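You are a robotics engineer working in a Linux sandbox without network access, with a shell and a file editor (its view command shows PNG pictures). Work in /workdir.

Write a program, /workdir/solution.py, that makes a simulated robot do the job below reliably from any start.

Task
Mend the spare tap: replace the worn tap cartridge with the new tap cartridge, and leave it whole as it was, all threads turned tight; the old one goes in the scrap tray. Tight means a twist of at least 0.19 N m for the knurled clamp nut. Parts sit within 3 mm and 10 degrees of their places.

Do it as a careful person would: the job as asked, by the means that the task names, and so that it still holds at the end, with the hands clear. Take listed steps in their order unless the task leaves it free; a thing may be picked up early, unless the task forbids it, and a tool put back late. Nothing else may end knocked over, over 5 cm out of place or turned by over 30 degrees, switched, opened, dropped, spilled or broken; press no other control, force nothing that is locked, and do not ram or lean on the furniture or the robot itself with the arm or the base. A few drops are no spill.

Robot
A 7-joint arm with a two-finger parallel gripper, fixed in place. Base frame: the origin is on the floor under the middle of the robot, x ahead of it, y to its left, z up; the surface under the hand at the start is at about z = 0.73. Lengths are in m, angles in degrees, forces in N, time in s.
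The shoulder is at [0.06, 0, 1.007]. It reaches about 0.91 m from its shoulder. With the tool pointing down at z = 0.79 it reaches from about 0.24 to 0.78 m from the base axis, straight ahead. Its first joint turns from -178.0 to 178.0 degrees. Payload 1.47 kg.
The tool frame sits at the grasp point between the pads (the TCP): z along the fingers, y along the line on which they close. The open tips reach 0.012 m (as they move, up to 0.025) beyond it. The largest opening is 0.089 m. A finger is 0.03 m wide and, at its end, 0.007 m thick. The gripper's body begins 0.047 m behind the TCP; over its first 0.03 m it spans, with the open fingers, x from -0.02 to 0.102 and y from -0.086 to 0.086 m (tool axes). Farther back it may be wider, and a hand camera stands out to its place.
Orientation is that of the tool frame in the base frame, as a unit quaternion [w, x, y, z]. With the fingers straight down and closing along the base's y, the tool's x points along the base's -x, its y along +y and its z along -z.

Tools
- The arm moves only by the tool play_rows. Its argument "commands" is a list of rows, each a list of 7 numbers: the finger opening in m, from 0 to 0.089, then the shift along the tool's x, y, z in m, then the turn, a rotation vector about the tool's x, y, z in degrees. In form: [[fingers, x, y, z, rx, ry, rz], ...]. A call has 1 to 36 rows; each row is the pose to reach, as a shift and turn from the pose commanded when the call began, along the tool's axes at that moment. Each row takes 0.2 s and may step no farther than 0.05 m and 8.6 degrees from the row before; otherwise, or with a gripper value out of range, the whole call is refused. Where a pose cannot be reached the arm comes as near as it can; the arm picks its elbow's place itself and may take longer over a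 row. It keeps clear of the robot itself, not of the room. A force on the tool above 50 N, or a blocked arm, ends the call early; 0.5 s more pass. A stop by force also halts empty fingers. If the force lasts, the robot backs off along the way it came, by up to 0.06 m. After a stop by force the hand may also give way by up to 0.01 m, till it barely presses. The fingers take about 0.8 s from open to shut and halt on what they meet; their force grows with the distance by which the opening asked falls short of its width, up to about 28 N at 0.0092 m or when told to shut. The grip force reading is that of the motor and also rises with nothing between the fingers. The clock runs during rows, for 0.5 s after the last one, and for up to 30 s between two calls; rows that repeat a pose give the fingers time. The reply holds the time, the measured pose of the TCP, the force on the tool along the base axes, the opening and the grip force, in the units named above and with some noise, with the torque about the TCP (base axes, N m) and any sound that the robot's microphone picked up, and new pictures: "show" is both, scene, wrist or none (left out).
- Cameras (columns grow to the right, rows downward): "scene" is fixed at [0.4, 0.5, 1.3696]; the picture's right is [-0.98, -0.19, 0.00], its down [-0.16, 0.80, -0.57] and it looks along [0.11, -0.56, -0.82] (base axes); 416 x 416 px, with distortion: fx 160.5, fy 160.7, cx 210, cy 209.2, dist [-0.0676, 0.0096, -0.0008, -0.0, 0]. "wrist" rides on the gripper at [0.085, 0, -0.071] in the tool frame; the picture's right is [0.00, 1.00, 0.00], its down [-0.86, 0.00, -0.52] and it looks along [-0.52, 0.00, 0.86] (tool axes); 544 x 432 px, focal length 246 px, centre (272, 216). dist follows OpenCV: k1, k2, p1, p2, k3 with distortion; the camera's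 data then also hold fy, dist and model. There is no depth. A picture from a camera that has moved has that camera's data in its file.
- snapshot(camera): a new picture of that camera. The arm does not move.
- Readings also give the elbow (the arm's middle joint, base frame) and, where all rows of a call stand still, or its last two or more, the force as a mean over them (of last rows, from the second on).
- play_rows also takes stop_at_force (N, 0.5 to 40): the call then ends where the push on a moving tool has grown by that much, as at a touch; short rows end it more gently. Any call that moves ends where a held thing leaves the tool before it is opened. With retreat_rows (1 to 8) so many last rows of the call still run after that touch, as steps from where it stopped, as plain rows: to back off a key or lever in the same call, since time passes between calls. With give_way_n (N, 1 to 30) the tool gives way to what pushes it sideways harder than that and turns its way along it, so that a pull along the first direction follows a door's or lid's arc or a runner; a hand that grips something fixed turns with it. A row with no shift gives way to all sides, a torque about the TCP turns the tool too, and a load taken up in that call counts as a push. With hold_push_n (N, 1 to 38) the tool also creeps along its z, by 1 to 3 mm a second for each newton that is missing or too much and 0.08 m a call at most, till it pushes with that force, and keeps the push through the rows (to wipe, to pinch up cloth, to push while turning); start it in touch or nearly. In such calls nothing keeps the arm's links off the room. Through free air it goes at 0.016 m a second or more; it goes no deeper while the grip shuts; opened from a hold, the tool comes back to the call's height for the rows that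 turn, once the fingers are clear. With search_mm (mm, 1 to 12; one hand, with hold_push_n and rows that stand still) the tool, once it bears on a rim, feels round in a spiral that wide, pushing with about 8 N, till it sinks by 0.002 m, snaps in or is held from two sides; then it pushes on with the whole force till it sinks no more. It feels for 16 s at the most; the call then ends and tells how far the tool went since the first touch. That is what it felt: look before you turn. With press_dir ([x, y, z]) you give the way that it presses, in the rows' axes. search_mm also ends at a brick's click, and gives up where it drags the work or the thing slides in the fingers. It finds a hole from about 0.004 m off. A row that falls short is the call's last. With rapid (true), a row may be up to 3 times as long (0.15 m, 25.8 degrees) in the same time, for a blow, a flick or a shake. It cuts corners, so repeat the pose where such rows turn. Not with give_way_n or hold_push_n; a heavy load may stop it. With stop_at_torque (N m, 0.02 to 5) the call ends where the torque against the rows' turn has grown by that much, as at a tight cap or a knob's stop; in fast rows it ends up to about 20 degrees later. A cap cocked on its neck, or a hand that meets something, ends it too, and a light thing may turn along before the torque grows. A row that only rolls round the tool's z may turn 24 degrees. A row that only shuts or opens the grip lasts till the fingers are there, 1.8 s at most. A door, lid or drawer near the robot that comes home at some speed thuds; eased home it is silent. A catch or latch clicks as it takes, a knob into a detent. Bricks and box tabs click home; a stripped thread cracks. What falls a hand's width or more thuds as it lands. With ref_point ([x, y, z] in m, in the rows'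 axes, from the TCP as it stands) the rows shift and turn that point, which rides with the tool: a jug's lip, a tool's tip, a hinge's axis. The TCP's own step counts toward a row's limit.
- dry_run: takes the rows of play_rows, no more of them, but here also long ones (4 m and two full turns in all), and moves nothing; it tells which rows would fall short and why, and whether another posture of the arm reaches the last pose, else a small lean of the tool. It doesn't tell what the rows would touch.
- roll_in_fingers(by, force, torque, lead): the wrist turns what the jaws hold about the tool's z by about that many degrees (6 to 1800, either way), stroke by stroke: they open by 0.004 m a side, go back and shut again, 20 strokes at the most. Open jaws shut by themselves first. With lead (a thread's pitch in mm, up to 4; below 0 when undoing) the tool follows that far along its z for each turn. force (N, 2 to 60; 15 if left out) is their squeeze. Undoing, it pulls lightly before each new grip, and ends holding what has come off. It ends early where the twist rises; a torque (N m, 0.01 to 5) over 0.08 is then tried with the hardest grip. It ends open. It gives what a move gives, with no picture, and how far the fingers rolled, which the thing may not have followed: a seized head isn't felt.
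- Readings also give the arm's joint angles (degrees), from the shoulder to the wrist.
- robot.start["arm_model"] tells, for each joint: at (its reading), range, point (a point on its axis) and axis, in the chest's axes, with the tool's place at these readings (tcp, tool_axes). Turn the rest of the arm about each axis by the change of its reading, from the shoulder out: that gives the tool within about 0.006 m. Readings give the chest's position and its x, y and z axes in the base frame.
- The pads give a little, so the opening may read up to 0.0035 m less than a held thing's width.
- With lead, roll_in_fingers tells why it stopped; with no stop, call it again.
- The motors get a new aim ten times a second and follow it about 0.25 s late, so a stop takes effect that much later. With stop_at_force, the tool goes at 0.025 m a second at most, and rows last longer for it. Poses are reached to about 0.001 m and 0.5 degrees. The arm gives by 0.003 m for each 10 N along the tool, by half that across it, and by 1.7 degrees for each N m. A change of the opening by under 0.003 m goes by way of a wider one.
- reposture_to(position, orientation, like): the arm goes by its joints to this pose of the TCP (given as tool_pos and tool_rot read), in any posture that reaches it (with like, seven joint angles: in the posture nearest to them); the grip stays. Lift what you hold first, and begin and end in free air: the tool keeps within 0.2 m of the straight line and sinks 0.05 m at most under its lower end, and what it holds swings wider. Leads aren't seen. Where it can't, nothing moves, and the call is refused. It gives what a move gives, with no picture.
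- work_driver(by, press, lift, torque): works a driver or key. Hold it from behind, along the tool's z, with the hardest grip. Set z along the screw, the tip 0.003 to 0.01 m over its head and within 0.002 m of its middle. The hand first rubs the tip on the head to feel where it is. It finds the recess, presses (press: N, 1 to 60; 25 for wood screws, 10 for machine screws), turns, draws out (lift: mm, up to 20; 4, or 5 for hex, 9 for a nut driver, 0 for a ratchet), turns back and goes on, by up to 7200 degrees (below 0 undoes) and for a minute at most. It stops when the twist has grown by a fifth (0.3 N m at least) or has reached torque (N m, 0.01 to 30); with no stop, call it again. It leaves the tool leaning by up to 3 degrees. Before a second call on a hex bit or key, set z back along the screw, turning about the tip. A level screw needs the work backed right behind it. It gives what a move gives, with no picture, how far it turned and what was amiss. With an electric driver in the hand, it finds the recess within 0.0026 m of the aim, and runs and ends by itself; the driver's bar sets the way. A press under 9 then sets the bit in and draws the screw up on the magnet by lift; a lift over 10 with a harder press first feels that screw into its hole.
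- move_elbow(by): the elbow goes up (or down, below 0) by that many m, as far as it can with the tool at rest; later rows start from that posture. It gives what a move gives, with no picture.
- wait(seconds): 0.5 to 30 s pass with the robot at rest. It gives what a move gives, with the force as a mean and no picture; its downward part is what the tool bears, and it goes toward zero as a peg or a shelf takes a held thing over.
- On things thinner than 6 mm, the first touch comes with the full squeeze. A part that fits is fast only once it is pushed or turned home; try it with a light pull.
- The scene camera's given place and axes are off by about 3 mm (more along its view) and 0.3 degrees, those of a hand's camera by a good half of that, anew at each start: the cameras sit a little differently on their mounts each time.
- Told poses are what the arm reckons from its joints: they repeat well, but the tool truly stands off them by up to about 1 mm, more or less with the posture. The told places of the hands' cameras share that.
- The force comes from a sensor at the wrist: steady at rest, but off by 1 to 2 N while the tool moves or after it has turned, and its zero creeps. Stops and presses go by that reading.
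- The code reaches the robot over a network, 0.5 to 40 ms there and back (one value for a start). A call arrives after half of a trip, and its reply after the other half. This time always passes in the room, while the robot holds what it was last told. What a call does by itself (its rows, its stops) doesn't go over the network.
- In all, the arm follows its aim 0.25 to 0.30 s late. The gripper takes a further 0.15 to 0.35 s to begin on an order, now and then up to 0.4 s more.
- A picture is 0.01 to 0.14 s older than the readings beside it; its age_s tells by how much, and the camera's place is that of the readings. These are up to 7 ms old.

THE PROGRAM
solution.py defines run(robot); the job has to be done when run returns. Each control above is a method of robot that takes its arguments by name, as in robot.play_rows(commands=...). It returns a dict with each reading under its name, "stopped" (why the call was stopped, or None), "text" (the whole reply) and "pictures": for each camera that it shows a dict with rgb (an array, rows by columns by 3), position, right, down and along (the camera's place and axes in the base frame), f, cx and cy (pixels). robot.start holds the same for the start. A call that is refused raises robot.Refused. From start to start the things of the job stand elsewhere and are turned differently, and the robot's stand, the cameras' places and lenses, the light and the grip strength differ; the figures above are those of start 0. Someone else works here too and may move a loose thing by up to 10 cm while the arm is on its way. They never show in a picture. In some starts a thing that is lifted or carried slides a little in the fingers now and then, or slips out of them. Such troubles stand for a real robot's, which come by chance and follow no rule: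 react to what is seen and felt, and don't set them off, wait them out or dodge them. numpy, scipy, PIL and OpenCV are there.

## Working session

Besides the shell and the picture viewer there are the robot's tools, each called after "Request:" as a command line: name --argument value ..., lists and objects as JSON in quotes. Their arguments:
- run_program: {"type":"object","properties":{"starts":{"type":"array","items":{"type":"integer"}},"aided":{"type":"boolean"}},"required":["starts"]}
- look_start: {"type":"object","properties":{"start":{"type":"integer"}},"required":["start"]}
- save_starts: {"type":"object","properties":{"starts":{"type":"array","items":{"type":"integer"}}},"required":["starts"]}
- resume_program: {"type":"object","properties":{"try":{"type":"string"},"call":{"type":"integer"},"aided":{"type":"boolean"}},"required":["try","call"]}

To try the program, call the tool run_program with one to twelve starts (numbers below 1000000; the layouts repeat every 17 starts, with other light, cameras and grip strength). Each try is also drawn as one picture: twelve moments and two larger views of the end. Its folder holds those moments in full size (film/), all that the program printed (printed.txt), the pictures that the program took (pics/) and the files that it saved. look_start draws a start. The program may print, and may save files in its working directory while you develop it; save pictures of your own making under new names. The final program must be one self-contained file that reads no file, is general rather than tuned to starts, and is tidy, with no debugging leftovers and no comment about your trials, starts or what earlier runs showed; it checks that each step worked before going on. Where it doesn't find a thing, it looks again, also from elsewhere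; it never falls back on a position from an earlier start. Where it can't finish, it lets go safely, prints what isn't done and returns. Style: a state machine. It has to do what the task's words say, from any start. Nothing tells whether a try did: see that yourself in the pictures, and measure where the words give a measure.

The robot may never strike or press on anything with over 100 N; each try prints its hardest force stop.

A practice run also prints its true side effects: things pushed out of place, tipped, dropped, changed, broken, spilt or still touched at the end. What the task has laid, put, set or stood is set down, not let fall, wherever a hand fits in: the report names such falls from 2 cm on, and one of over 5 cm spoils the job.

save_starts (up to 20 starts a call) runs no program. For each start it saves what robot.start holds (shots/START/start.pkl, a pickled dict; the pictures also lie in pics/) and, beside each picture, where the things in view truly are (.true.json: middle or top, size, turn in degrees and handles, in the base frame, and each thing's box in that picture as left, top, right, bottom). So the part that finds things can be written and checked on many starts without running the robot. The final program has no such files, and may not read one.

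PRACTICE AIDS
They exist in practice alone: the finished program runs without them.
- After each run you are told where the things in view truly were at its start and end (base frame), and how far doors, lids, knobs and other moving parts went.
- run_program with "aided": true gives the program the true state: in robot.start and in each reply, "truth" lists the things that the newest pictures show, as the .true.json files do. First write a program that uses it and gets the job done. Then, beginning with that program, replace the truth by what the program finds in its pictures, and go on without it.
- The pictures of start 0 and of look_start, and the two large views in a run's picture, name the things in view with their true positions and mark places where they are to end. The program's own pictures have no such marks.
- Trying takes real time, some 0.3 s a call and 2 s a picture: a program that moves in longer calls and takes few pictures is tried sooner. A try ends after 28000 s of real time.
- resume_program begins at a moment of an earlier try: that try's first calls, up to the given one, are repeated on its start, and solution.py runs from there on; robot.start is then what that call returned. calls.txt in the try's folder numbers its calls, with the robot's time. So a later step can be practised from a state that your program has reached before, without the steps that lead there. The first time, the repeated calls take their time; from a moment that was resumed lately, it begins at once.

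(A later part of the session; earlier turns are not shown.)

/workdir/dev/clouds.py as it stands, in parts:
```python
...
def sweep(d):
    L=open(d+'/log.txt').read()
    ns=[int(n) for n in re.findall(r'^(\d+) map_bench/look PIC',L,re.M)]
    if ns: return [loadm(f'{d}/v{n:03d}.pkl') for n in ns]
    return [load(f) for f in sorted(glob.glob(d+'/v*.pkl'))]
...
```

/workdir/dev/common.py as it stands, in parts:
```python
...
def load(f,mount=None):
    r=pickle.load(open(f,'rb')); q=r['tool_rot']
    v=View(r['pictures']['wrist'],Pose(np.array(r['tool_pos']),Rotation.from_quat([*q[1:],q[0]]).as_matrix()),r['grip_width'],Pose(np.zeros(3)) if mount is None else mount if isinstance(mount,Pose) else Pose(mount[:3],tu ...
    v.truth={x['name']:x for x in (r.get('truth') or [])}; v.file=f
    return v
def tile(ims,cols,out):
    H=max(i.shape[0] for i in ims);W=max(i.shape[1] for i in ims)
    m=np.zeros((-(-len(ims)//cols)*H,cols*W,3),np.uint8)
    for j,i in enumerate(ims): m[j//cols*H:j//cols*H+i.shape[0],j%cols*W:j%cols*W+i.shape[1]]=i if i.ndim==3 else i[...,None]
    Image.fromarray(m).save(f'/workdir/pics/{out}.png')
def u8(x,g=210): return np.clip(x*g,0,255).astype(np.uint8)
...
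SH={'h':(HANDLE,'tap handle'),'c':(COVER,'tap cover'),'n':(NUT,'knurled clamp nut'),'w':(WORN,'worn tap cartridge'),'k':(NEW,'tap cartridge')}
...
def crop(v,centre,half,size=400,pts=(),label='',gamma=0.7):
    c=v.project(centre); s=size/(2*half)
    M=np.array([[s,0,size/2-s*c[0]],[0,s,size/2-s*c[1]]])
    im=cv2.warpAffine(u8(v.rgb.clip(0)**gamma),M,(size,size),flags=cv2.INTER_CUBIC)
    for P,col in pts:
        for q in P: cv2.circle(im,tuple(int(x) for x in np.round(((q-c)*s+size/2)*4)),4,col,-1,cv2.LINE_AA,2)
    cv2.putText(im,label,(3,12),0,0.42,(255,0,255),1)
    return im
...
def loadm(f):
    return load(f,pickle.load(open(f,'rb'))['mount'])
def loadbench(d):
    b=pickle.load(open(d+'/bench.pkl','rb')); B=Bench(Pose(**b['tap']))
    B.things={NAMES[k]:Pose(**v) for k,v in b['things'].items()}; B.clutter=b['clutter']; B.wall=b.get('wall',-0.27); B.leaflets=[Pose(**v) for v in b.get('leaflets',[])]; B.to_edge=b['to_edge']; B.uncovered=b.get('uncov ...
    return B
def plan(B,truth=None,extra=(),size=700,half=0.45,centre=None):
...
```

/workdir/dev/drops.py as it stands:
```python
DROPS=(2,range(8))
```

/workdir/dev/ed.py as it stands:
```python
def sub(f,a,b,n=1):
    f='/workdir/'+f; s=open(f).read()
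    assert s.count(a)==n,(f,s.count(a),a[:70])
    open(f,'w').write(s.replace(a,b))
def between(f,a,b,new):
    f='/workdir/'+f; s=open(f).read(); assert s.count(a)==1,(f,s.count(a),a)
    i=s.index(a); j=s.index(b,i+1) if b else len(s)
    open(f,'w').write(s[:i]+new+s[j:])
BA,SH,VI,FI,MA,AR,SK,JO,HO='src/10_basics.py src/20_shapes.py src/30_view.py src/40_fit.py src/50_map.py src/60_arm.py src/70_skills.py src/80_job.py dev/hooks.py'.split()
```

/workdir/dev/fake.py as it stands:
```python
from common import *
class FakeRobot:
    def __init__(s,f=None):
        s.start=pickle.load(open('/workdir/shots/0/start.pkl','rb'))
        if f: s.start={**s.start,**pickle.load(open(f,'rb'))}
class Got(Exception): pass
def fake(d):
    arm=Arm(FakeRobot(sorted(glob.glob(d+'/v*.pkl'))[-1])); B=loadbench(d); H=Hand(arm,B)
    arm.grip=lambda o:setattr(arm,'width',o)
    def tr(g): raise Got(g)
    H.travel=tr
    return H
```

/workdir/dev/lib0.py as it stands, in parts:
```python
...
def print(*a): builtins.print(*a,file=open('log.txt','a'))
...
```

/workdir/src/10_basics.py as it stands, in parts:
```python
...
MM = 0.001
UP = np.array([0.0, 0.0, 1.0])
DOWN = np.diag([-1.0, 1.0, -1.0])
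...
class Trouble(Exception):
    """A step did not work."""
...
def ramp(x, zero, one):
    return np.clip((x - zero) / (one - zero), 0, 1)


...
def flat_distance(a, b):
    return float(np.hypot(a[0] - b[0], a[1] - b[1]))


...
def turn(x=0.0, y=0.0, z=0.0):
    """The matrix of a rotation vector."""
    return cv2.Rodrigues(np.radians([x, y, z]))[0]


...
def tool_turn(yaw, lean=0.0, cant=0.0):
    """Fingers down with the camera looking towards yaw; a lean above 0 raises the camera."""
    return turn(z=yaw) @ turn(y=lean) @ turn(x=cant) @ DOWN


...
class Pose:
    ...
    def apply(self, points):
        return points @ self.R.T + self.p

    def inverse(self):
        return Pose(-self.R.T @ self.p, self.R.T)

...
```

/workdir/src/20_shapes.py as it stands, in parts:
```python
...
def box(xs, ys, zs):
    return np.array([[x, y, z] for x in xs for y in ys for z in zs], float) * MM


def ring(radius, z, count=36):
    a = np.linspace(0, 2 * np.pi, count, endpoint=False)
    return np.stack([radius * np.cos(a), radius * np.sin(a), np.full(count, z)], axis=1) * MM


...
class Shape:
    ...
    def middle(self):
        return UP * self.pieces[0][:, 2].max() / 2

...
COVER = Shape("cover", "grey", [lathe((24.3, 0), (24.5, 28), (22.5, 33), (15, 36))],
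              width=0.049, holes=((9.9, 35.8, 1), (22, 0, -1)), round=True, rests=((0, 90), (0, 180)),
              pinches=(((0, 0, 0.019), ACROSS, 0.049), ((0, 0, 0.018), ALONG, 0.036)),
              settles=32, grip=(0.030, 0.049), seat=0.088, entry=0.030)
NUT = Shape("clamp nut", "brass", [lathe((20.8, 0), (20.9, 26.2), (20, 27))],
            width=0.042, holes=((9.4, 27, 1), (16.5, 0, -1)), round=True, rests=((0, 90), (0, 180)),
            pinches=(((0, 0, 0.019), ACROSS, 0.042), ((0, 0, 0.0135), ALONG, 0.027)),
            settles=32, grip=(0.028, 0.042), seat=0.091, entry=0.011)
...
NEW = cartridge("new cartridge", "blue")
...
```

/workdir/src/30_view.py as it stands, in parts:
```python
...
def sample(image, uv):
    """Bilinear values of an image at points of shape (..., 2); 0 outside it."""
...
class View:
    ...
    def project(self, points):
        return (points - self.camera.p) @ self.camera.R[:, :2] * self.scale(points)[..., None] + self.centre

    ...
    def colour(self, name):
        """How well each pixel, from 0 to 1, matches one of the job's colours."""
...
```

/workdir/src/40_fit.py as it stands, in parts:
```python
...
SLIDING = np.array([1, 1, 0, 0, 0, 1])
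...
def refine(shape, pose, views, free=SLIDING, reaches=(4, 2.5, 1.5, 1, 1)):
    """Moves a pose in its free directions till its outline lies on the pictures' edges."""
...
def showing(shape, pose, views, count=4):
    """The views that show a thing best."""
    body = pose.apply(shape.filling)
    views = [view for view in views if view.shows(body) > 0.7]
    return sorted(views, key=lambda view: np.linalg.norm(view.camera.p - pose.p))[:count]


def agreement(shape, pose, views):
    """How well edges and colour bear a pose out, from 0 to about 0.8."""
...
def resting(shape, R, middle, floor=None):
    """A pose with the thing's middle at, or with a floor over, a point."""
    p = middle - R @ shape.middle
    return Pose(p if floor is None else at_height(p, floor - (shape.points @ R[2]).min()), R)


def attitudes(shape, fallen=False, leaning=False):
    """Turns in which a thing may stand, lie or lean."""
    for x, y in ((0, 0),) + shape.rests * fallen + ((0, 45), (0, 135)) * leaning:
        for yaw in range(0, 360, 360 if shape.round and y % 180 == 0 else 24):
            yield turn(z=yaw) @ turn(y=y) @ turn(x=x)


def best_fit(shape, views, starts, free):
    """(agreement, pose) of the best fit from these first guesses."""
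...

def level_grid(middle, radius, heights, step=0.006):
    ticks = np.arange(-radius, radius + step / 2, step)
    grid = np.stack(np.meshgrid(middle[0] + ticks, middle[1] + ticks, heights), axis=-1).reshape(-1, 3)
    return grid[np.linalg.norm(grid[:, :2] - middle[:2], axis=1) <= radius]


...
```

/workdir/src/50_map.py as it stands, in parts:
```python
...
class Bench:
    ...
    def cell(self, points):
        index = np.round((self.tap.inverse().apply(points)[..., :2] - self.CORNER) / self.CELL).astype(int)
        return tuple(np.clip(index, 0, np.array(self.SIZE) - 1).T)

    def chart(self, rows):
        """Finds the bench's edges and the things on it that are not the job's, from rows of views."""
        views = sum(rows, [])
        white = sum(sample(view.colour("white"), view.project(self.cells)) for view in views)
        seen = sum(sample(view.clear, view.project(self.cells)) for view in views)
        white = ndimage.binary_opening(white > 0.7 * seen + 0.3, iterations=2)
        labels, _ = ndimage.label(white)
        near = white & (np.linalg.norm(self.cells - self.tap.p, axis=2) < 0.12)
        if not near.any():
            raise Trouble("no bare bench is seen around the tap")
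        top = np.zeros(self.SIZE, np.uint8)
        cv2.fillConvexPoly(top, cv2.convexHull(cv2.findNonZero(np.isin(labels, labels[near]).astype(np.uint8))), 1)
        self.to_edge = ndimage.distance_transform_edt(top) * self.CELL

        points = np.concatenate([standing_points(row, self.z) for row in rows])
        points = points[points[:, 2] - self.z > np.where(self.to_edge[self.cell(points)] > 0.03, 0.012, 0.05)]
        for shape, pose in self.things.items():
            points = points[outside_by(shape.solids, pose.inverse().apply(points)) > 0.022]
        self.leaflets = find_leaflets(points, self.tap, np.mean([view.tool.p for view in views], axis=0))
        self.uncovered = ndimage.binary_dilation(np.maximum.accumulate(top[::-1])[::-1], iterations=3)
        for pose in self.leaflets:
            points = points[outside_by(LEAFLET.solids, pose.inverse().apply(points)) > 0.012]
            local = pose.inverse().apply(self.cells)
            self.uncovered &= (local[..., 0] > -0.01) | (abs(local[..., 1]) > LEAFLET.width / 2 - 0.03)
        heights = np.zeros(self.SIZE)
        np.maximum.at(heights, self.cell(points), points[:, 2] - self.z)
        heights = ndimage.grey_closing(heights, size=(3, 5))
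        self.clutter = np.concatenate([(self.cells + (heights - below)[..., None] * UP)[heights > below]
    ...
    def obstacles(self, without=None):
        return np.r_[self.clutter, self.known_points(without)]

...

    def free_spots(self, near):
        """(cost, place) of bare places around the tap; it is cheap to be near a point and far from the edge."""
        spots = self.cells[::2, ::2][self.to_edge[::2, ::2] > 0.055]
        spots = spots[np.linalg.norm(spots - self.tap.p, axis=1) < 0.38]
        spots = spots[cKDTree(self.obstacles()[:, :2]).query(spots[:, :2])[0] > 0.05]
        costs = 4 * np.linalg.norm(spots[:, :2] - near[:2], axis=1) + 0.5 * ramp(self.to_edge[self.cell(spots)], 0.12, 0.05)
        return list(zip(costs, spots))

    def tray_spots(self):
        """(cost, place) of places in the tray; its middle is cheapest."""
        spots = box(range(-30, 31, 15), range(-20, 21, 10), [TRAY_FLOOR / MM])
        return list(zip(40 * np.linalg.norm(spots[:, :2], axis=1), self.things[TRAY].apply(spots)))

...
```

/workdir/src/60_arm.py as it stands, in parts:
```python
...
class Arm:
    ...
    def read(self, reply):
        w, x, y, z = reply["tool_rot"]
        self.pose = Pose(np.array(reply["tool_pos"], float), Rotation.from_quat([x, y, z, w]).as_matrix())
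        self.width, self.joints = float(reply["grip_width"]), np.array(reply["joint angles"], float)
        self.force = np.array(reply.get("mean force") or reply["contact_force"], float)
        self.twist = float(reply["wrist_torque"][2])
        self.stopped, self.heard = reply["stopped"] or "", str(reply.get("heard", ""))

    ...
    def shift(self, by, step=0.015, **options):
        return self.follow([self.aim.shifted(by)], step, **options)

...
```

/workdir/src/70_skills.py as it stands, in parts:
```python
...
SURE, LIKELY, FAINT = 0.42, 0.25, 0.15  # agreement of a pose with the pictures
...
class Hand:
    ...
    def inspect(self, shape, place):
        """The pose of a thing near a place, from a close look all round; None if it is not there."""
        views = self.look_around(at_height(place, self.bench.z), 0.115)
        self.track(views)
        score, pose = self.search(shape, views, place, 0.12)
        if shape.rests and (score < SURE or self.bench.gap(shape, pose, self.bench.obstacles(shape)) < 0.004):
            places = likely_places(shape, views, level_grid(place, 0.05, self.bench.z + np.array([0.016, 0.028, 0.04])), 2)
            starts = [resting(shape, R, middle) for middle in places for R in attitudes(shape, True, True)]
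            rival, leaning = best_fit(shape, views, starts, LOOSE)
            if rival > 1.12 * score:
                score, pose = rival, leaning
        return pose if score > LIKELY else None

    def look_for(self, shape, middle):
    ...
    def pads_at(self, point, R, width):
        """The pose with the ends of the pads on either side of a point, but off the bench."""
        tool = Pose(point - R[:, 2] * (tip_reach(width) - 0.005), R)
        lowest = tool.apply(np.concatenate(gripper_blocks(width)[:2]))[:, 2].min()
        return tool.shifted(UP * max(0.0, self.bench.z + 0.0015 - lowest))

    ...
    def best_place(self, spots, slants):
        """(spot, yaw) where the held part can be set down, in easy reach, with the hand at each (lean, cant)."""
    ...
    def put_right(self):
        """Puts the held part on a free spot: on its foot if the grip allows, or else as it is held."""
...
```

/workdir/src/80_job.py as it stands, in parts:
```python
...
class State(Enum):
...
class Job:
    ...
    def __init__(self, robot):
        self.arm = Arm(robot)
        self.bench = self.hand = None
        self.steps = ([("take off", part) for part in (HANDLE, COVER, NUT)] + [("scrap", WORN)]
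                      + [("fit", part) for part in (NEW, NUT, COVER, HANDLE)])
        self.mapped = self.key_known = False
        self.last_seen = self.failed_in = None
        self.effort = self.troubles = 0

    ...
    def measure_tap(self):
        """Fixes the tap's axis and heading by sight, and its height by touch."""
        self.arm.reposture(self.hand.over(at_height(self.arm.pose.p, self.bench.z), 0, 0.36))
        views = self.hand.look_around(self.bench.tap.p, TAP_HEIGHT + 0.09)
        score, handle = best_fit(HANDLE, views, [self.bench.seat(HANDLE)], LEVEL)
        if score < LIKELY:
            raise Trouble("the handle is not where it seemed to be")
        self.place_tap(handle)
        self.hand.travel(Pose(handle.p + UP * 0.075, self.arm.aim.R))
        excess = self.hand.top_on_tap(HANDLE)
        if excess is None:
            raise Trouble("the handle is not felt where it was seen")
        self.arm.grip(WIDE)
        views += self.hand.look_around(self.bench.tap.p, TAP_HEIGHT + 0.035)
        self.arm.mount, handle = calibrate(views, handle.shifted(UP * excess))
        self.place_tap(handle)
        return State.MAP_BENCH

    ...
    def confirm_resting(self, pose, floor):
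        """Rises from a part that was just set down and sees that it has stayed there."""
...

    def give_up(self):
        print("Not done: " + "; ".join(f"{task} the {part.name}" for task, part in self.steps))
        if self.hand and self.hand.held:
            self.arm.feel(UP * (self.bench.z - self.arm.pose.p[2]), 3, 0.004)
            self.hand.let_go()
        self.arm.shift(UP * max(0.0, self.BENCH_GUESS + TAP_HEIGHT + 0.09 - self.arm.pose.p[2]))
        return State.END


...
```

```bash
cd /workdir/dev; cat > /tmp/idx.py <<'EOF'
from common import *
# index of all views: file -> truth of job parts
idx={}
if os.path.exists('idx.pkl'): idx=pickle.load(open('idx.pkl','rb'))
for f in sorted(glob.glob('/workdir/runs/0[1-9]*/v*.pkl')):
    if f in idx or int(f.split('/')[3][:3])<14: continue
    r=pickle.load(open(f,'rb'))
    idx[f]=dict(tool=r['tool_pos'],w=r['grip_width'],truth={x['name']:{k:x.get(k) for k in('centre','tilt','yaw')} for x in r.get('truth') or [] if 'tap' in x['name'] or 'nut' in x['name']})
pickle.dump(idx,open('idx.pkl','wb')); print(len(idx))
EOF
cp /tmp/idx.py idx.py; ./py idx.py; cat > /tmp/a.py <<'EOF'
from common import *
idx=pickle.load(open('idx.pkl','rb')); ims=[]
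for S,name in ((NUT,'knurled clamp nut'),(COVER,'tap cover')):
  for tilt in (180,0):
    seen={};n=0
    for f,e in idx.items():
        t=e['truth'].get(name); d=f.split('/')[3]
        if t and abs(t['tilt']-tilt)<3 and t['centre'][2]<0.76 and flat_distance(t['centre'],e['tool'])<0.06 and 0.83<e['tool'][2]<0.9 and seen.get(d,0)<(3 if tilt else 1) and n<8:
            seen[d]=seen.get(d,0)+1; n+=1
            v=loadm(f); sc=[best_fit(S,[v],[resting(S,turn(y=a),np.array(t['centre']),0.73)],SLIDING)[0] for a in (0,180)]
            ims.append(crop(v,np.array(t['centre']),50,200,label=f'{d[:3]}{d[9:]} {sc[0]:.2f} {sc[1]:.2f}',gamma=.8))
    ims+=[np.zeros((200,200,3),np.uint8)]*(8-n)
tile(ims,8,'a')
EOF
./py /tmp/a.py
```

```text
4160
```

View /workdir/pics/a.png

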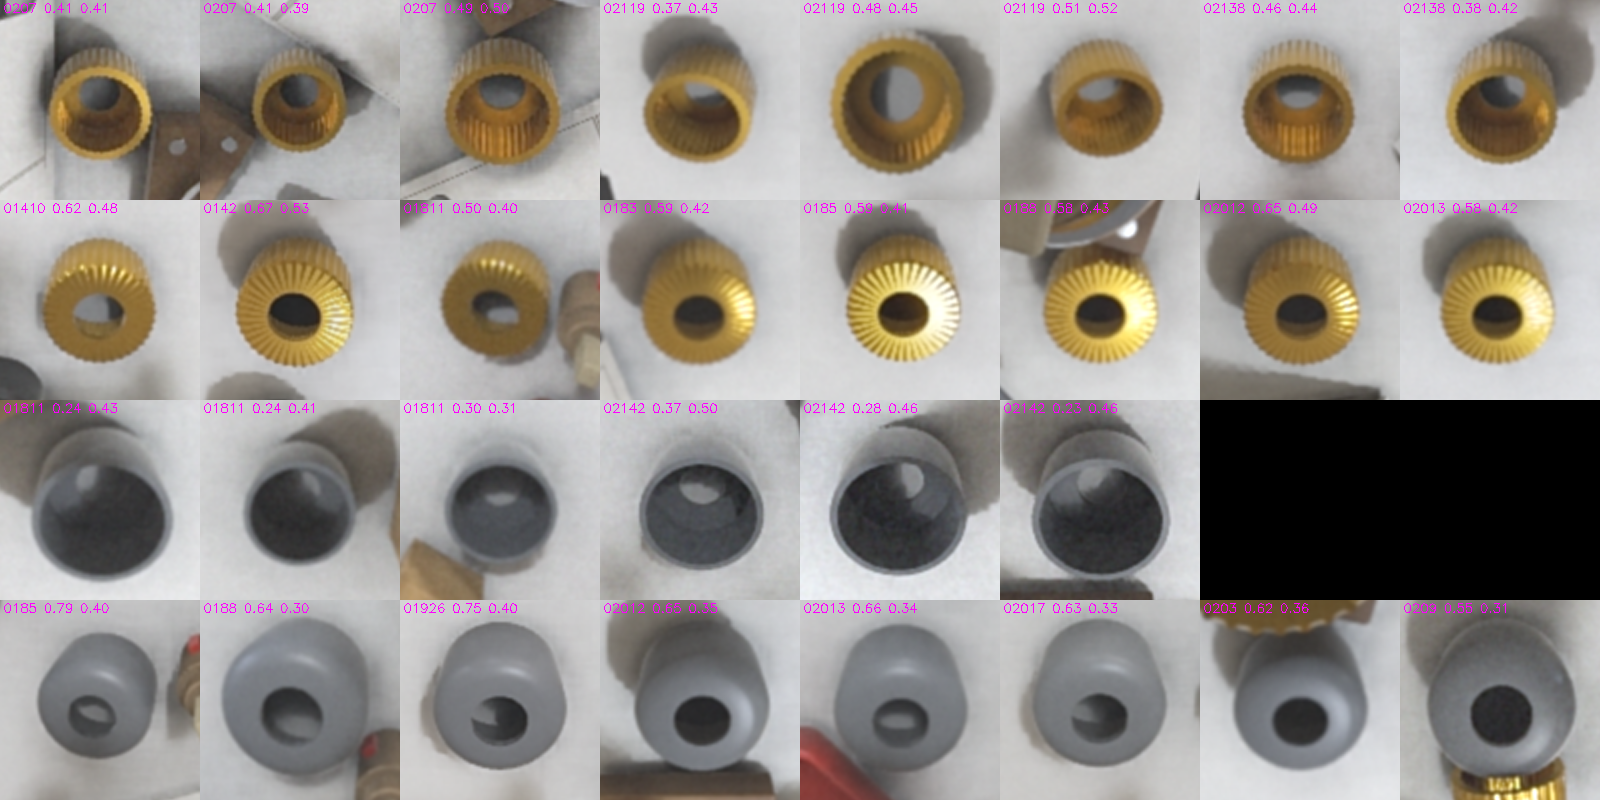

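```bash
cd /workdir/dev; cat > /tmp/a.py <<'EOF'
from common import *
idx=pickle.load(open('idx.pkl','rb'))
for S,name,radii in ((NUT,'knurled clamp nut',np.arange(7,22,.5)),(COVER,'tap cover',np.arange(7,26,.5))):
  for tilt in (180,0):
    prof=[];seen={}
    for f,e in idx.items():
        t=e['truth'].get(name); d=f.split('/')[3]
        if t and abs(t['tilt']-tilt)<3 and t['centre'][2]<0.76 and flat_distance(t['centre'],e['tool'])<0.06 and 0.79<e['tool'][2]<0.9 and seen.get(d,0)<(5 if tilt else 1):
            seen[d]=seen.get(d,0)+1
            v=loadm(f); s,P=best_fit(S,[v],[resting(S,turn(y=tilt),np.array(t['centre']),0.73)],SLIDING)
            if P is None: continue
            z=0 if tilt else S.height/MM
            c=np.array([sample(v.rgb,v.project(P.apply(ring(r,z)))) for r in radii])
            prof.append((np.linalg.norm(c[2:]-c[:-2],axis=2)/(c[1:-1].mean(2)+.25)).mean(1))
    m=np.mean(prof,0); print(S.name,tilt,len(prof),' '.join(f'{r}:{x*100:.0f}' for r,x in zip(radii[1:-1],m)))
EOF
./py /tmp/a.py
```

```text
clamp nut 180 13 7.5:6 8.0:7 8.5:7 9.0:7 9.5:7 10.0:7 10.5:7 11.0:7 11.5:7 12.0:7 12.5:6 13.0:6 13.5:6 14.0:6 14.5:6 15.0:7 15.5:11 16.0:20 16.5:29 17.0:31 17.5:25 18.0:13 18.5:6 19.0:6 19.5:14 20.0:24 20.5:32 21.0:31
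clamp nut 0 45 7.5:9 8.0:12 8.5:18 9.0:27 9.5:28 10.0:19 10.5:9 11.0:4 11.5:2 12.0:2 12.5:2 13.0:2 13.5:2 14.0:2 14.5:2 15.0:3 15.5:3 16.0:3 16.5:3 17.0:4 17.5:4 18.0:5 18.5:8 19.0:15 19.5:26 20.0:32 20.5:30 21.0:25
cover 180 7 7.5:4 8.0:4 8.5:4 9.0:4 9.5:4 10.0:4 10.5:5 11.0:5 11.5:5 12.0:5 12.5:5 13.0:5 13.5:5 14.0:5 14.5:5 15.0:5 15.5:4 16.0:4 16.5:4 17.0:4 17.5:4 18.0:4 18.5:4 19.0:4 19.5:5 20.0:8 20.5:19 21.0:38 21.5:45 22.0:33 22.5:17 23.0:12 23.5:21 24.0:31 24.5:29 25.0:17
cover 0 46 7.5:5 8.0:6 8.5:10 9.0:27 9.5:52 10.0:53 10.5:31 11.0:10 11.5:3 12.0:3 12.5:3 13.0:3 13.5:3 14.0:3 14.5:3 15.0:3 15.5:3 16.0:3 16.5:4 17.0:5 17.5:5 18.0:6 18.5:8 19.0:12 19.5:16 20.0:19 20.5:17 21.0:14 21.5:11 22.0:9 22.5:9 23.0:8 23.5:8 24.0:7 24.5:7 25.0:6
```

```bash
cd /workdir; cat > /tmp/e7.py <<'EOF'
import sys; sys.path.insert(0,'/workdir/dev')
from ed import *
sub(SH,'holes=((9.9, 35.8, 1), (22, 0, -1))','holes=((9.8, 35.8, 1), (21.4, 0, -1))')
sub(SH,'holes=((9.4, 27, 1), (16.5, 0, -1))','holes=((9.3, 27, 1), (16.8, 0, -1))')
sub(FI,'''def level_grid(''','''def right_way_round(shape, pose, views):
    """A round part's pose, turned end for end if the rims of its two openings show better that way."""
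    def rim_contrast(guess):
        total = 0.0
        for view in showing(shape, guess, views):
            eye = guess.inverse().apply(view.camera.p) - shape.middle
            for radius, z, facing in shape.holes:
                inner, outer = (sample(view.rgb, view.project(guess.apply(ring(radius + k, z)))) for k in (-1.2, 1.2))
                contrast = np.linalg.norm(outer - inner, axis=1) / ((inner + outer).mean(axis=1) + 0.5)
                total += np.median(contrast) * ramp((facing * eye[2] - shape.middle[2]) / np.linalg.norm(eye), 0.1, 0.5)
        return total

    flipped = resting(shape, pose.R @ turn(x=180), pose.apply(shape.middle))
    return flipped if rim_contrast(flipped) > 1.2 * rim_contrast(pose) else pose


def level_grid(''')
sub(SK,'''        return pose if score > LIKELY else None
''','''        if score < LIKELY:
            return None
        return right_way_round(shape, pose, views) if shape.holes else pose
''')
EOF
python /tmp/e7.py; cat > /tmp/a.py <<'EOF'
from common import *
import common
src=open('/workdir/src/40_fit.py').read(); i=src.index('def right_way_round'); j=src.index('def level_grid')
exec(src[i:j].replace('return flipped if rim_contrast(flipped) > 1.2 * rim_contrast(pose) else pose','return rim_contrast(pose),rim_contrast(flipped),agreement(shape,refine(shape,flipped,views),views)'))
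for d in sorted(glob.glob('/workdir/runs/0[12]*')):
    if int(d.split('/')[3][:3])<18: continue
    L=open(d+'/log.txt').read().split('\n'); part=None; grp=[]
    for l in L:
        if l.startswith('== '):
            if grp and part in('cover','clamp'):
                S,name=(NUT,'knurled clamp nut') if part=='clamp' else (COVER,'tap cover')
                views=[loadm(f'{d}/v{n:03d}.pkl') for n in grp[-3:]]; t=[v.truth[name] for v in views if name in v.truth]
                if t and 0.73<t[0]['centre'][2]<0.77 and flat_distance(t[0]['centre'],views[0].tool.p)<0.1:
                    s,P=best_fit(S,views,[resting(S,R,np.array(t[0]['centre']),0.73) for R in attitudes(S,True)],SLIDING)
                    print(d[-12:],S.name,'true tilt',t[0]['tilt'],'fit %.0f %.2f'%(P.tilt,s),'rim %.2f flipped %.2f (agr %.2f)'%right_way_round(S,P,views))
            part=l.split()[2]; grp=[]
        if l.endswith('inspect/look_around/look PIC'): grp.append(int(l.split()[0]))
EOF
dev/py /tmp/a.py
cat > /tmp/b.py <<'EOF'
from fake import *
ims=[]
for d in ('021_start50','021_start40'):
    B=loadbench('/workdir/runs/'+d); S=np.array([s for c,s in B.free_spots(B.tap.p)]); print(len(S))
    ims.append(plan(B,extra=[(np.concatenate([S+o for o in box((-2,2),(-2,2),[0])]),(255,0,0))] if len(S) else []))
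tile(ims,2,'a')
EOF
dev/py /tmp/b.py
```

```text
/018_start11 cover true tilt 180 fit 180 0.38 rim 1.04 flipped 0.07 (agr 0.15)
/018_start12 clamp nut true tilt 92 fit 90 0.53 rim 0.32 flipped 0.03 (agr 0.50)
/018_start12 clamp nut true tilt 15 fit 90 0.27 rim 0.05 flipped 0.07 (agr 0.25)
/018_start12 clamp nut true tilt 21 fit 0 0.28 rim 0.51 flipped 0.12 (agr 0.25)
s/018_start3 clamp nut true tilt 0 fit 0 0.54 rim 0.91 flipped 0.10 (agr 0.35)
s/018_start3 cover true tilt 90 fit 90 0.43 rim 0.08 flipped 0.01 (agr 0.29)
s/018_start3 cover true tilt 90 fit 90 0.42 rim 0.07 flipped 0.01 (agr 0.30)
s/018_start3 cover true tilt 90 fit 90 0.40 rim 0.07 flipped 0.01 (agr 0.30)
s/018_start3 cover true tilt 90 fit 90 0.40 rim 0.07 flipped 0.01 (agr 0.29)
s/018_start3 cover true tilt 90 fit 90 0.42 rim 0.08 flipped 0.01 (agr 0.29)
s/018_start3 cover true tilt 90 fit 90 0.41 rim 0.08 flipped 0.01 (agr 0.30)
s/018_start3 cover true tilt 90 fit 90 0.40 rim 0.07 flipped 0.01 (agr 0.31)
s/018_start3 cover true tilt 90 fit 90 0.38 rim 0.07 flipped 0.01 (agr 0.28)
s/018_start3 cover true tilt 90 fit 90 0.42 rim 0.07 flipped 0.01 (agr 0.30)
s/018_start5 clamp nut true tilt 0 fit 0 0.60 rim 1.32 flipped 0.13 (agr 0.42)
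s/018_start8 clamp nut true tilt 0 fit 0 0.51 rim 1.15 flipped 0.13 (agr 0.34)
s/018_start9 clamp nut true tilt 22 fit 90 0.27 rim 0.04 flipped 0.02 (agr 0.24)
/019_start26 cover true tilt 0 fit 0 0.61 rim 1.31 flipped 0.27 (agr 0.18)
/020_start12 cover true tilt 0 fit 0 0.62 rim 1.39 flipped 0.31 (agr 0.25)
/020_start12 clamp nut true tilt 0 fit 0 0.62 rim 1.20 flipped 0.07 (agr 0.46)
/020_start13 clamp nut true tilt 0 fit 0 0.59 rim 1.23 flipped 0.07 (agr 0.42)
/020_start13 cover true tilt 0 fit 0 0.65 rim 1.29 flipped 0.24 (agr 0.20)
/020_start17 clamp nut true tilt 0 fit 0 0.41 rim 1.20 flipped 0.14 (agr 0.27)
/020_start17 cover true tilt 0 fit 0 0.42 rim 1.10 flipped 0.13 (agr 0.16)
/020_start19 cover true tilt 90 fit 90 0.52 rim 0.10 flipped 0.01 (agr 0.40)
/020_start19 clamp nut true tilt 90 fit 90 0.54 rim 0.17 flipped 0.02 (agr 0.44)
s/020_start3 clamp nut true tilt 0 fit 0 0.56 rim 0.90 flipped 0.08 (agr 0.38)
s/020_start3 clamp nut true tilt 0 fit 0 0.54 rim 0.93 flipped 0.11 (agr 0.35)
s/020_start3 cover true tilt 0 fit 0 0.60 rim 1.17 flipped 0.26 (agr 0.24)
s/020_start7 clamp nut true tilt 180 fit 180 0.45 rim 0.80 flipped 0.18 (agr 0.39)
s/020_start9 clamp nut true tilt 90 fit 90 0.49 rim 0.08 flipped 0.03 (agr 0.49)
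/021_start19 cover true tilt 90 fit 90 0.47 rim 0.15 flipped 0.01 (agr 0.34)
/021_start19 cover true tilt 0 fit 0 0.61 rim 1.14 flipped 0.29 (agr 0.19)
/021_start19 clamp nut true tilt 180 fit 180 0.47 rim 0.54 flipped 0.17 (agr 0.46)
/021_start37 clamp nut true tilt 0 fit 0 0.59 rim 1.10 flipped 0.09 (agr 0.40)
/021_start38 clamp nut true tilt 180 fit 180 0.43 rim 0.68 flipped 0.17 (agr 0.41)
/021_start38 cover true tilt 0 fit 0 0.48 rim 1.17 flipped 0.16 (agr 0.20)
/021_start42 clamp nut true tilt 0 fit 0 0.61 rim 1.32 flipped 0.17 (agr 0.42)
/021_start42 cover true tilt 180 fit 180 0.41 rim 1.15 flipped 0.10 (agr 0.16)
/021_start45 clamp nut true tilt 136 fit 90 0.29 rim 0.01 flipped 0.03 (agr 0.29)
117
50
```

View /workdir/pics/a.png

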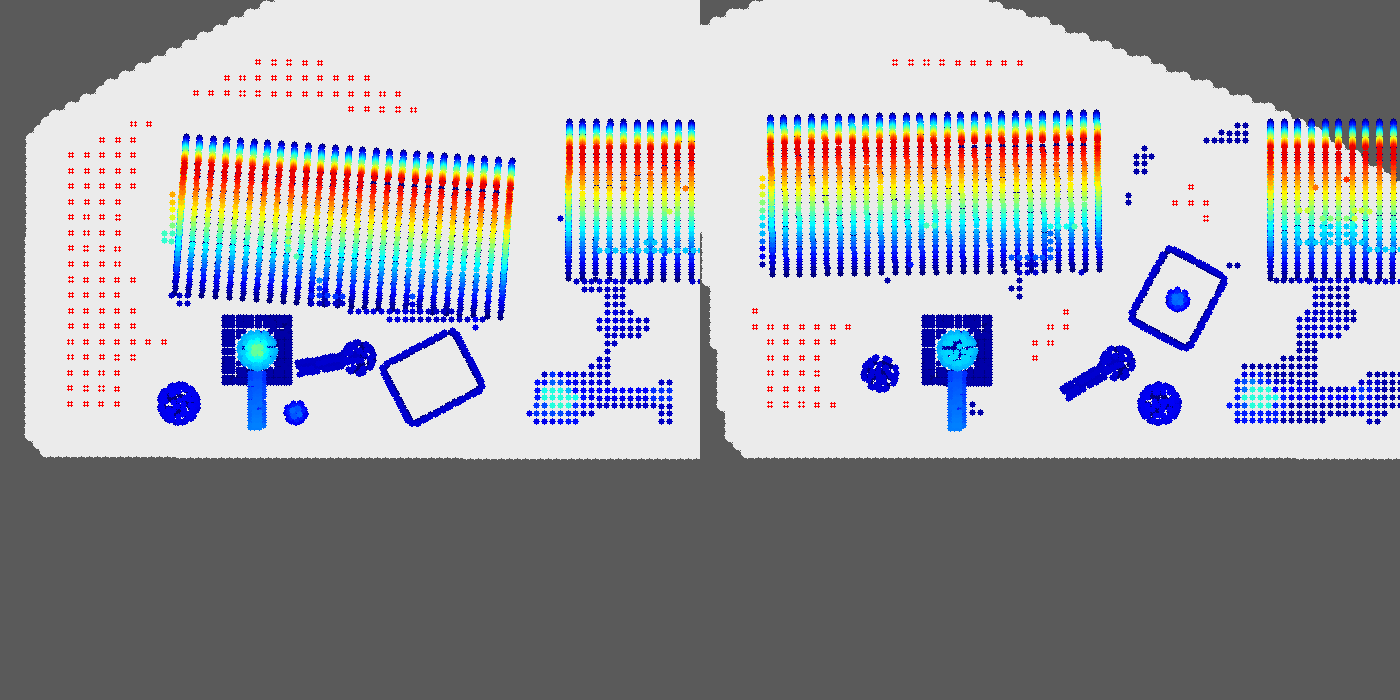

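```bash
cd /workdir; cat > /tmp/a.py <<'EOF'
from common import *
o=[]
for d in sorted(glob.glob('/workdir/runs/0[12]*')):
    if int(d.split('/')[3][:3])<17: continue
    B=loadbench(d); top=B.to_edge>0
    front=[(np.flatnonzero(top[:,j]).max()*.01-.45) for j in (55,70,100)]
    left=np.flatnonzero(top[50]).min()*.01-.7
    o.append(f"{d[14:17]}_{d[23:]} {' '.join('%.0f'%(100*x) for x in front)} L{left*100:.0f}")
print(' | '.join(o))
ims=[]
for d in ['021_start50','021_start40']:
    d='/workdir/runs/'+d
    L=open(d+'/log.txt').read().split('\n')
    views=[loadm(f'{d}/v{int(l.split()[0]):03d}.pkl') for l in L if l.endswith('sweep/look PIC')]
    B=loadbench(d)
    white = sum(sample(view.colour("white"), view.project(B.cells)) for view in views)
    seen = sum(sample(view.clear, view.project(B.cells)) for view in views)
    im=np.dstack([white/(seen+.4)]*3); w=ndimage.binary_opening(white > 0.7 * seen + 0.3, iterations=2); im[w]*=[.6,1,.6]
    ims.append(cv2.resize(u8(im,255),None,fx=4,fy=4,interpolation=cv2.INTER_NEAREST)); ims.append(u8(views[0].rgb))
tile(ims,2,'a')
EOF
dev/py /tmp/a.py
```

```text
017_0 13 13 13 L-30 | 017_1 13 13 13 L-29 | 017_10 13 13 13 L-29 | 017_2 13 13 13 L-29 | 017_4 13 13 13 L-30 | 017_9 13 13 13 L-29 | 018_11 13 13 13 L-29 | 018_12 13 13 13 L-30 | 018_15 15 16 20 L-30 | 018_3 13 13 13 L-29 | 018_5 13 13 13 L-29 | 018_7 13 13 13 L-30 | 018_8 13 13 13 L-30 | 018_9 13 13 13 L-29 | 019_13 13 13 13 L-30 | 019_14 13 13 13 L-30 | 019_15 14 16 20 L-29 | 019_16 13 13 14 L-30 | 019_20 13 13 13 L-29 | 019_24 13 13 13 L-30 | 019_25 13 13 13 L-30 | 019_26 13 13 13 L-29 | 019_29 13 13 13 L-30 | 019_6 13 13 13 L-30 | 020_12 13 13 13 L-30 | 020_13 13 13 13 L-30 | 020_17 13 13 13 L-30 | 020_18 13 13 13 L-29 | 020_19 13 13 13 L-30 | 020_21 13 13 13 L-29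 | 020_27 13 13 13 L-29 | 020_3 13 13 13 L-29 | 020_7 13 13 13 L-30 | 020_9 13 13 13 L-29 | 021_19 13 13 13 L-29 | 021_27 13 13 13 L-29 | 021_35 13 13 13 L-29 | 021_37 13 13 13 L-29 | 021_38 13 13 13 L-29 | 021_39 13 13 13 L-30 | 021_40 13 13 13 L-30 | 021_41 13 13 13 L-39 | 021_42 13 13 13 L-30 | 021_45 13 13 13 L-29 | 021_48 13 13 13 L-29 | 021_50 13 13 13 L-29
```

View /workdir/pics/a.png

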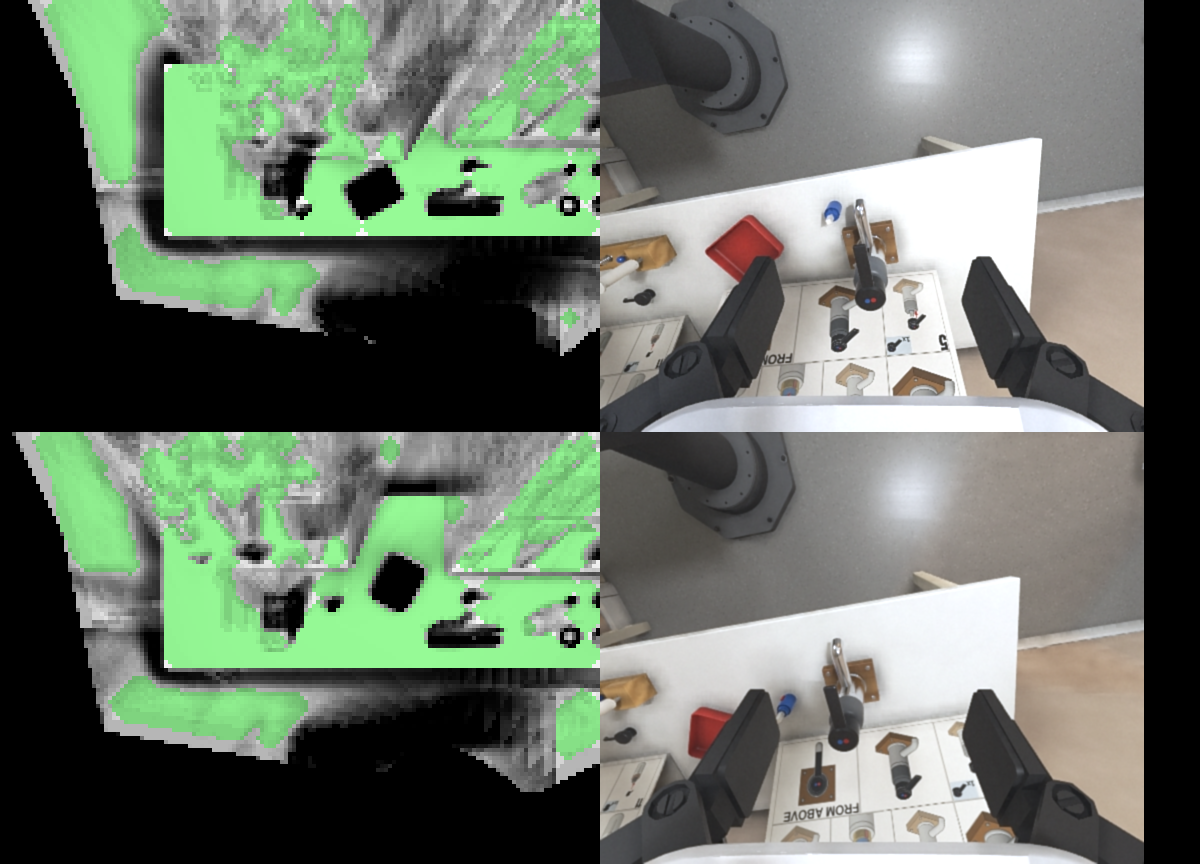

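```bash
cd /workdir; cat > /tmp/e8.py <<'EOF'
import sys; sys.path.insert(0,'/workdir/dev')
from ed import *
between(MA,'''    def chart(self, rows):''','''        points = np.concatenate([standing_points''','''    def find_edges(self, views):
        """Follows the white top from the tap, which stands square on it, to its front edge and its ends."""
        white = sum(sample(view.colour("white"), view.project(self.cells)) for view in views)
        seen = sum(sample(view.clear, view.project(self.cells)) for view in views)
        white = ndimage.binary_opening(white > 0.7 * seen + 0.3, iterations=2)
        labels, _ = ndimage.label(white)
        x, y, _ = np.moveaxis(self.tap.inverse().apply(self.cells), -1, 0)
        top = np.isin(labels, labels[white & (np.hypot(x, y) < 0.12)])
        if not top.any():
            raise Trouble("no bare bench is seen around the tap")
        front = np.median((x * top).max(axis=0)[top.any(axis=0) & (abs(y[0]) < 0.3)])
        strip = (x[:, 0] > 0) & (x[:, 0] < front)
        left, right = np.median((y * top)[strip].min(axis=1)), (y * white)[strip].max()
        self.to_edge = np.min([front - x, y - left, right - y], axis=0) + self.CELL / 2

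    def chart(self, rows):
        """Finds the bench's edges and the things on it that are not the job's, from rows of views."""
        views = sum(rows, [])
        self.find_edges(views)
''')
sub(MA,'self.uncovered = ndimage.binary_dilation(np.maximum.accumulate(top[::-1])[::-1], iterations=3)','self.uncovered = self.to_edge > -0.02')
between(MA,'''    def free_spots(self, near):''','''    def tray_spots''','''    def free_spots(self, near):
        """(cost, place) of bare places around the tap; it is cheap to be near a point and far from edges and things."""
        spots = self.cells[self.uncovered & (self.to_edge > 0.04) & (np.indices(self.SIZE).sum(axis=0) % 2 == 0)]
        room = cKDTree(self.obstacles()[:, :2]).query(spots[:, :2])[0]
        costs = (4 * np.linalg.norm(spots[:, :2] - near[:2], axis=1) + 1.5 * ramp(room, 0.05, 0.03)
                 + np.interp(self.to_edge[self.cell(spots)], [0.04, 0.06, 0.12], [1.5, 0.45, 0]))
        usable = (room > 0.03) & (np.linalg.norm(spots - self.tap.p, axis=1) < 0.38)
        return list(zip(costs[usable], spots[usable]))

''')
between(JO,'''        self.failed_in = None
        return self.confirm_resting(hand.put_right()''','''    def give_up''','''        self.failed_in, self.last_seen = None, hand.put_right().p
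        self.arm.shift(UP * 0.045)
        return State.LOCATE

''')
EOF
python /tmp/e8.py; dev/build dev/hooks.py dev/drops.py; cat > /tmp/a.py <<'EOF'
from fake import *
o=[]
for d in sorted(glob.glob('/workdir/runs/0[12]*')):
    if int(d.split('/')[3][:3])<18: continue
    L=open(d+'/log.txt').read().split('\n')
    views=[loadm(f'{d}/v{int(l.split()[0]):03d}.pkl') for l in L if l.endswith('sweep/look PIC')]
    B=loadbench(d); B.find_edges(views); top=B.to_edge>0
    o.append(f"{d[14:17]}_{d[23:]} {np.flatnonzero(top[:,70]).max()-45} {np.flatnonzero(top[50]).min()-70} {np.flatnonzero(top[50]).max()-70}")
print(' | '.join(o))
H=fake('/workdir/runs/021_start50'); H.held=NUT; H.in_hand=Pose(UP*0.028,DOWN).inverse(); H.arm.width=.042; H.bench.things.pop(NUT,None)
t=time.time(); print(H.best_place(H.bench.free_spots(H.bench.tap.p),[(0,0)]),time.time()-t)
for d in ('021_start40','021_start50','020_start9','019_start13','021_start39'):
  H=fake('/workdir/runs/'+d); H.held=NEW; H.arm.width=.025; H.bench.things.pop(NEW,None)
  for lean in (-32,-24,35,50,58):
    T=H.pads_at(np.array([0,0,.73+0.025]),tool_turn(0,lean),.025); H.in_hand=T.inverse()@Pose(UP*.73); t=time.time()
    try: print(d,lean,H.best_place(H.bench.free_spots(H.bench.tap.p),[(lean,0),(0,0)]),time.time()-t)
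    except Trouble as e: print(d,lean,e,time.time()-t)
EOF
dev/py /tmp/a.py; dev/lg 021_start40 205 240 0.3 | grep "stand_up\|new cart"
```

```text
018_11 13 -29 79 | 018_12 13 -29 79 | 018_15 13 -30 75 | 018_3 13 -29 79 | 018_5 13 -29 79 | 018_7 13 -29 79 | 018_8 13 -29 79 | 018_9 13 -29 79 | 019_13 13 -29 79 | 019_14 13 -29 79 | 019_15 13 -29 74 | 019_16 13 -29 79 | 019_20 13 -29 79 | 019_24 13 -29 79 | 019_25 13 -29 79 | 019_26 13 -29 79 | 019_29 13 -29 79 | 019_6 13 -29 79 | 020_12 13 -29 79 | 020_13 13 -29 79 | 020_17 13 -29 79 | 020_18 13 -29 79 | 020_19 13 -29 79 | 020_21 13 -29 79 | 020_27 13 -29 79 | 020_3 13 -29 79 | 020_7 13 -29 79 | 020_9 13 -29 79 | 021_19 13 -29 79 | 021_27 13 -29 79 | 021_35 13 -29 79 | 021_37 13 -29 79 | 021_38 13 -29 79 | 021_39 13 -30 79 | 021_40 13 -29 79 | 021_41 13 -30 79 | 021_42 13 -29 79 | 021_45 13 -29 79 | 021_48 13 -29 79 | 021_50 13 -29 79
(array([0.4044, 0.3702, 0.7304]), np.float64(-30.935964825430773)) 1.9707272052764893
021_start40 -32 (array([0.5049, 0.3108, 0.7298]), np.float64(144.16184916944442)) 4.424551486968994
021_start40 -24 (array([0.5849, 0.2906, 0.7298]), np.float64(124.16184916944442)) 0.3691682815551758
021_start40 35 (array([0.5849, 0.2906, 0.7298]), np.float64(-35.83815083055558)) 4.469290733337402
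021_start40 50 (array([0.5749, 0.3006, 0.7298]), np.float64(-55.83815083055558)) 7.0289552211761475
021_start40 58 (array([0.5749, 0.3006, 0.7298]), np.float64(-55.83815083055558)) 14.266464948654175
021_start50 -32 (array([0.4044, 0.3902, 0.7304]), np.float64(-50.93596482543077)) 1.519658088684082
021_start50 -24 (array([0.4044, 0.3902, 0.7304]), np.float64(-210.93596482543077)) 1.2783808708190918
021_start50 35 (array([0.4044, 0.3902, 0.7304]), np.float64(-10.935964825430773)) 3.9182894229888916
021_start50 50 (array([0.4044, 0.3702, 0.7304]), np.float64(-210.93596482543077)) 9.737479448318481
021_start50 58 (array([0.4044, 0.3702, 0.7304]), np.float64(-210.93596482543077)) 8.94768238067627
020_start9 -32 (array([0.4136, 0.2612, 0.7301]), np.float64(-224.8256855723025)) 12.20522427558899
020_start9 -24 (array([0.4138, 0.3012, 0.7301]), np.float64(-224.8256855723025)) 5.013447999954224
020_start9 35 (array([0.4139, 0.3212, 0.7301]), np.float64(-24.82568557230249)) 26.19058871269226
020_start9 50 (array([0.4039, 0.3112, 0.7301]), np.float64(-44.82568557230249)) 58.853734493255615
020_start9 58 (array([0.4054, 0.5712, 0.7301]), np.float64(-204.8256855723025)) 64.06894946098328
019_start13 -32 (array([0.5451, 0.1399, 0.7301]), np.float64(238.23215497653436)) 4.117962837219238
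019_start13 -24 (array([0.5154, 0.2499, 0.7301]), np.float64(138.23215497653436)) 1.1864008903503418
019_start13 35 (array([0.5154, 0.2499, 0.7301]), np.float64(-41.76784502346564)) 9.576724290847778
019_start13 50 (array([0.5054, 0.26  , 0.7301]), np.float64(-41.76784502346564)) 21.153682708740234
019_start13 58 (array([0.5758, 0.4498, 0.7301]), np.float64(138.23215497653436)) 29.459531784057617
021_start39 -32 (array([-0.018 ,  0.6186,  0.7299]), np.float64(-13.576774107773591)) 7.043676853179932
021_start39 -24 (array([0.1235, 0.4772, 0.7299]), np.float64(146.4232258922264)) 7.252689599990845
021_start39 35 (array([-0.0322,  0.6186,  0.7299]), np.float64(186.4232258922264)) 12.353795289993286
021_start39 50 (array([-0.0322,  0.6186,  0.7299]), np.float64(186.4232258922264)) 20.91912817955017
021_start39 58 (array([-0.0322,  0.6186,  0.7299]), np.float64(186.4232258922264)) 28.340017557144165
== SEAT new cartridge call 206 cpu 39
== RECOVER new cartridge call 209 cpu 39
== LOCATE new cartridge call 211 cpu 39
      fit 0.52 new cartridge 575.7 318.3 742.1 yaw -96 tilt 90 | err 1.7 0.3 1.1 yaw -0 tt 90 free 3 0.9s
      fit 0.52 new cartridge 575.7 318.3 742.1 yaw -96 tilt 90 | err 1.7 0.3 1.1 yaw -0 tt 90 free 3 0.9s
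      fit 0.52 new cartridge 575.7 318.3 742.1 yaw -96 tilt 90 | err 1.7 0.3 1.1 yaw -0 tt 90 free 3 1.0s
      fit 0.50 new cartridge 575.9 318.5 742.1 yaw -96 tilt 90 | err 1.9 0.5 1.1 yaw 0 tt 90 free 3 1.1s
      fit 0.50 new cartridge 575.9 318.5 742.1 yaw -96 tilt 90 | err 1.9 0.5 1.1 yaw 0 tt 90 free 3 1.0s
      fit 0.50 new cartridge 575.9 318.5 742.1 yaw -96 tilt 90 | err 1.9 0.5 1.1 yaw 0 tt 90 free 3 1.0s
== STAND_UP new cartridge call 227 cpu 47
228 stand_up/pinch/grip t449 578.0 334.2 845.2 a 93 -0 -0 F -0.4 -0.9 0.6 T 0.01 w47.3 J -39 87 29 61 103
229 stand_up/pinch/travel/raise_elbow/reposture t450 577.3 334.3 845.1 a 93 -0 -0 F -0.6 -0.8 0.9 T 0.02 w47.3 J -25 87 18 58 109
230 stand_up/pinch/travel/raise_elbow/reposture t451 577.6 334.8 845.3 a 93 -0 -0 F -0.6 -0.7 0.8 T 0.02 w47.3 J -13 88 9 56 114
231 stand_up/pinch/travel/raise_elbow/reposture t452 577.6 334.3 845.1 a 93 -0 -0 F -0.9 -0.9 0.6 T 0.02 w47.3 J 0 88 0 56 119
232 stand_up/pinch/travel t454 577.0 327.4 812.3 a 84 -0 0 F -0.6 -0.8 1.0 T 0.02 w47.3 J -2 91 2 51 126
      fit 0.43 new cartridge 576.1 318.5 742.1 yaw -94 tilt 90 | err 2.1 0.5 1.1 yaw 2 tt 90 free 3 0.1s
234 stand_up/pinch/reach_down/feel t457 577.3 327.5 761.7 a 84 -0 0 F -0.1 -0.1 -0.3 T 0.01 w47.3 J -2 91 2 46 126
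235 stand_up/pinch/close_on/grip t459 577.4 327.6 761.9 a 84 -0 0 F 0.2 -0.1 -0.4 T 0.0 w24.5 J -2 91 2 46 126
!! Trouble there is no room to put the new cartridge down
== RECOVER new cartridge call 235 cpu 49
== STAND_UP new cartridge call 237 cpu 49
!! Trouble there is no room to put the new cartridge down
== RECOVER new cartridge call 237 cpu 51
== STAND_UP new cartridge call 239 cpu 51
!! Trouble there is no room to put the new cartridge down
== RECOVER new cartridge call 239 cpu 53
```

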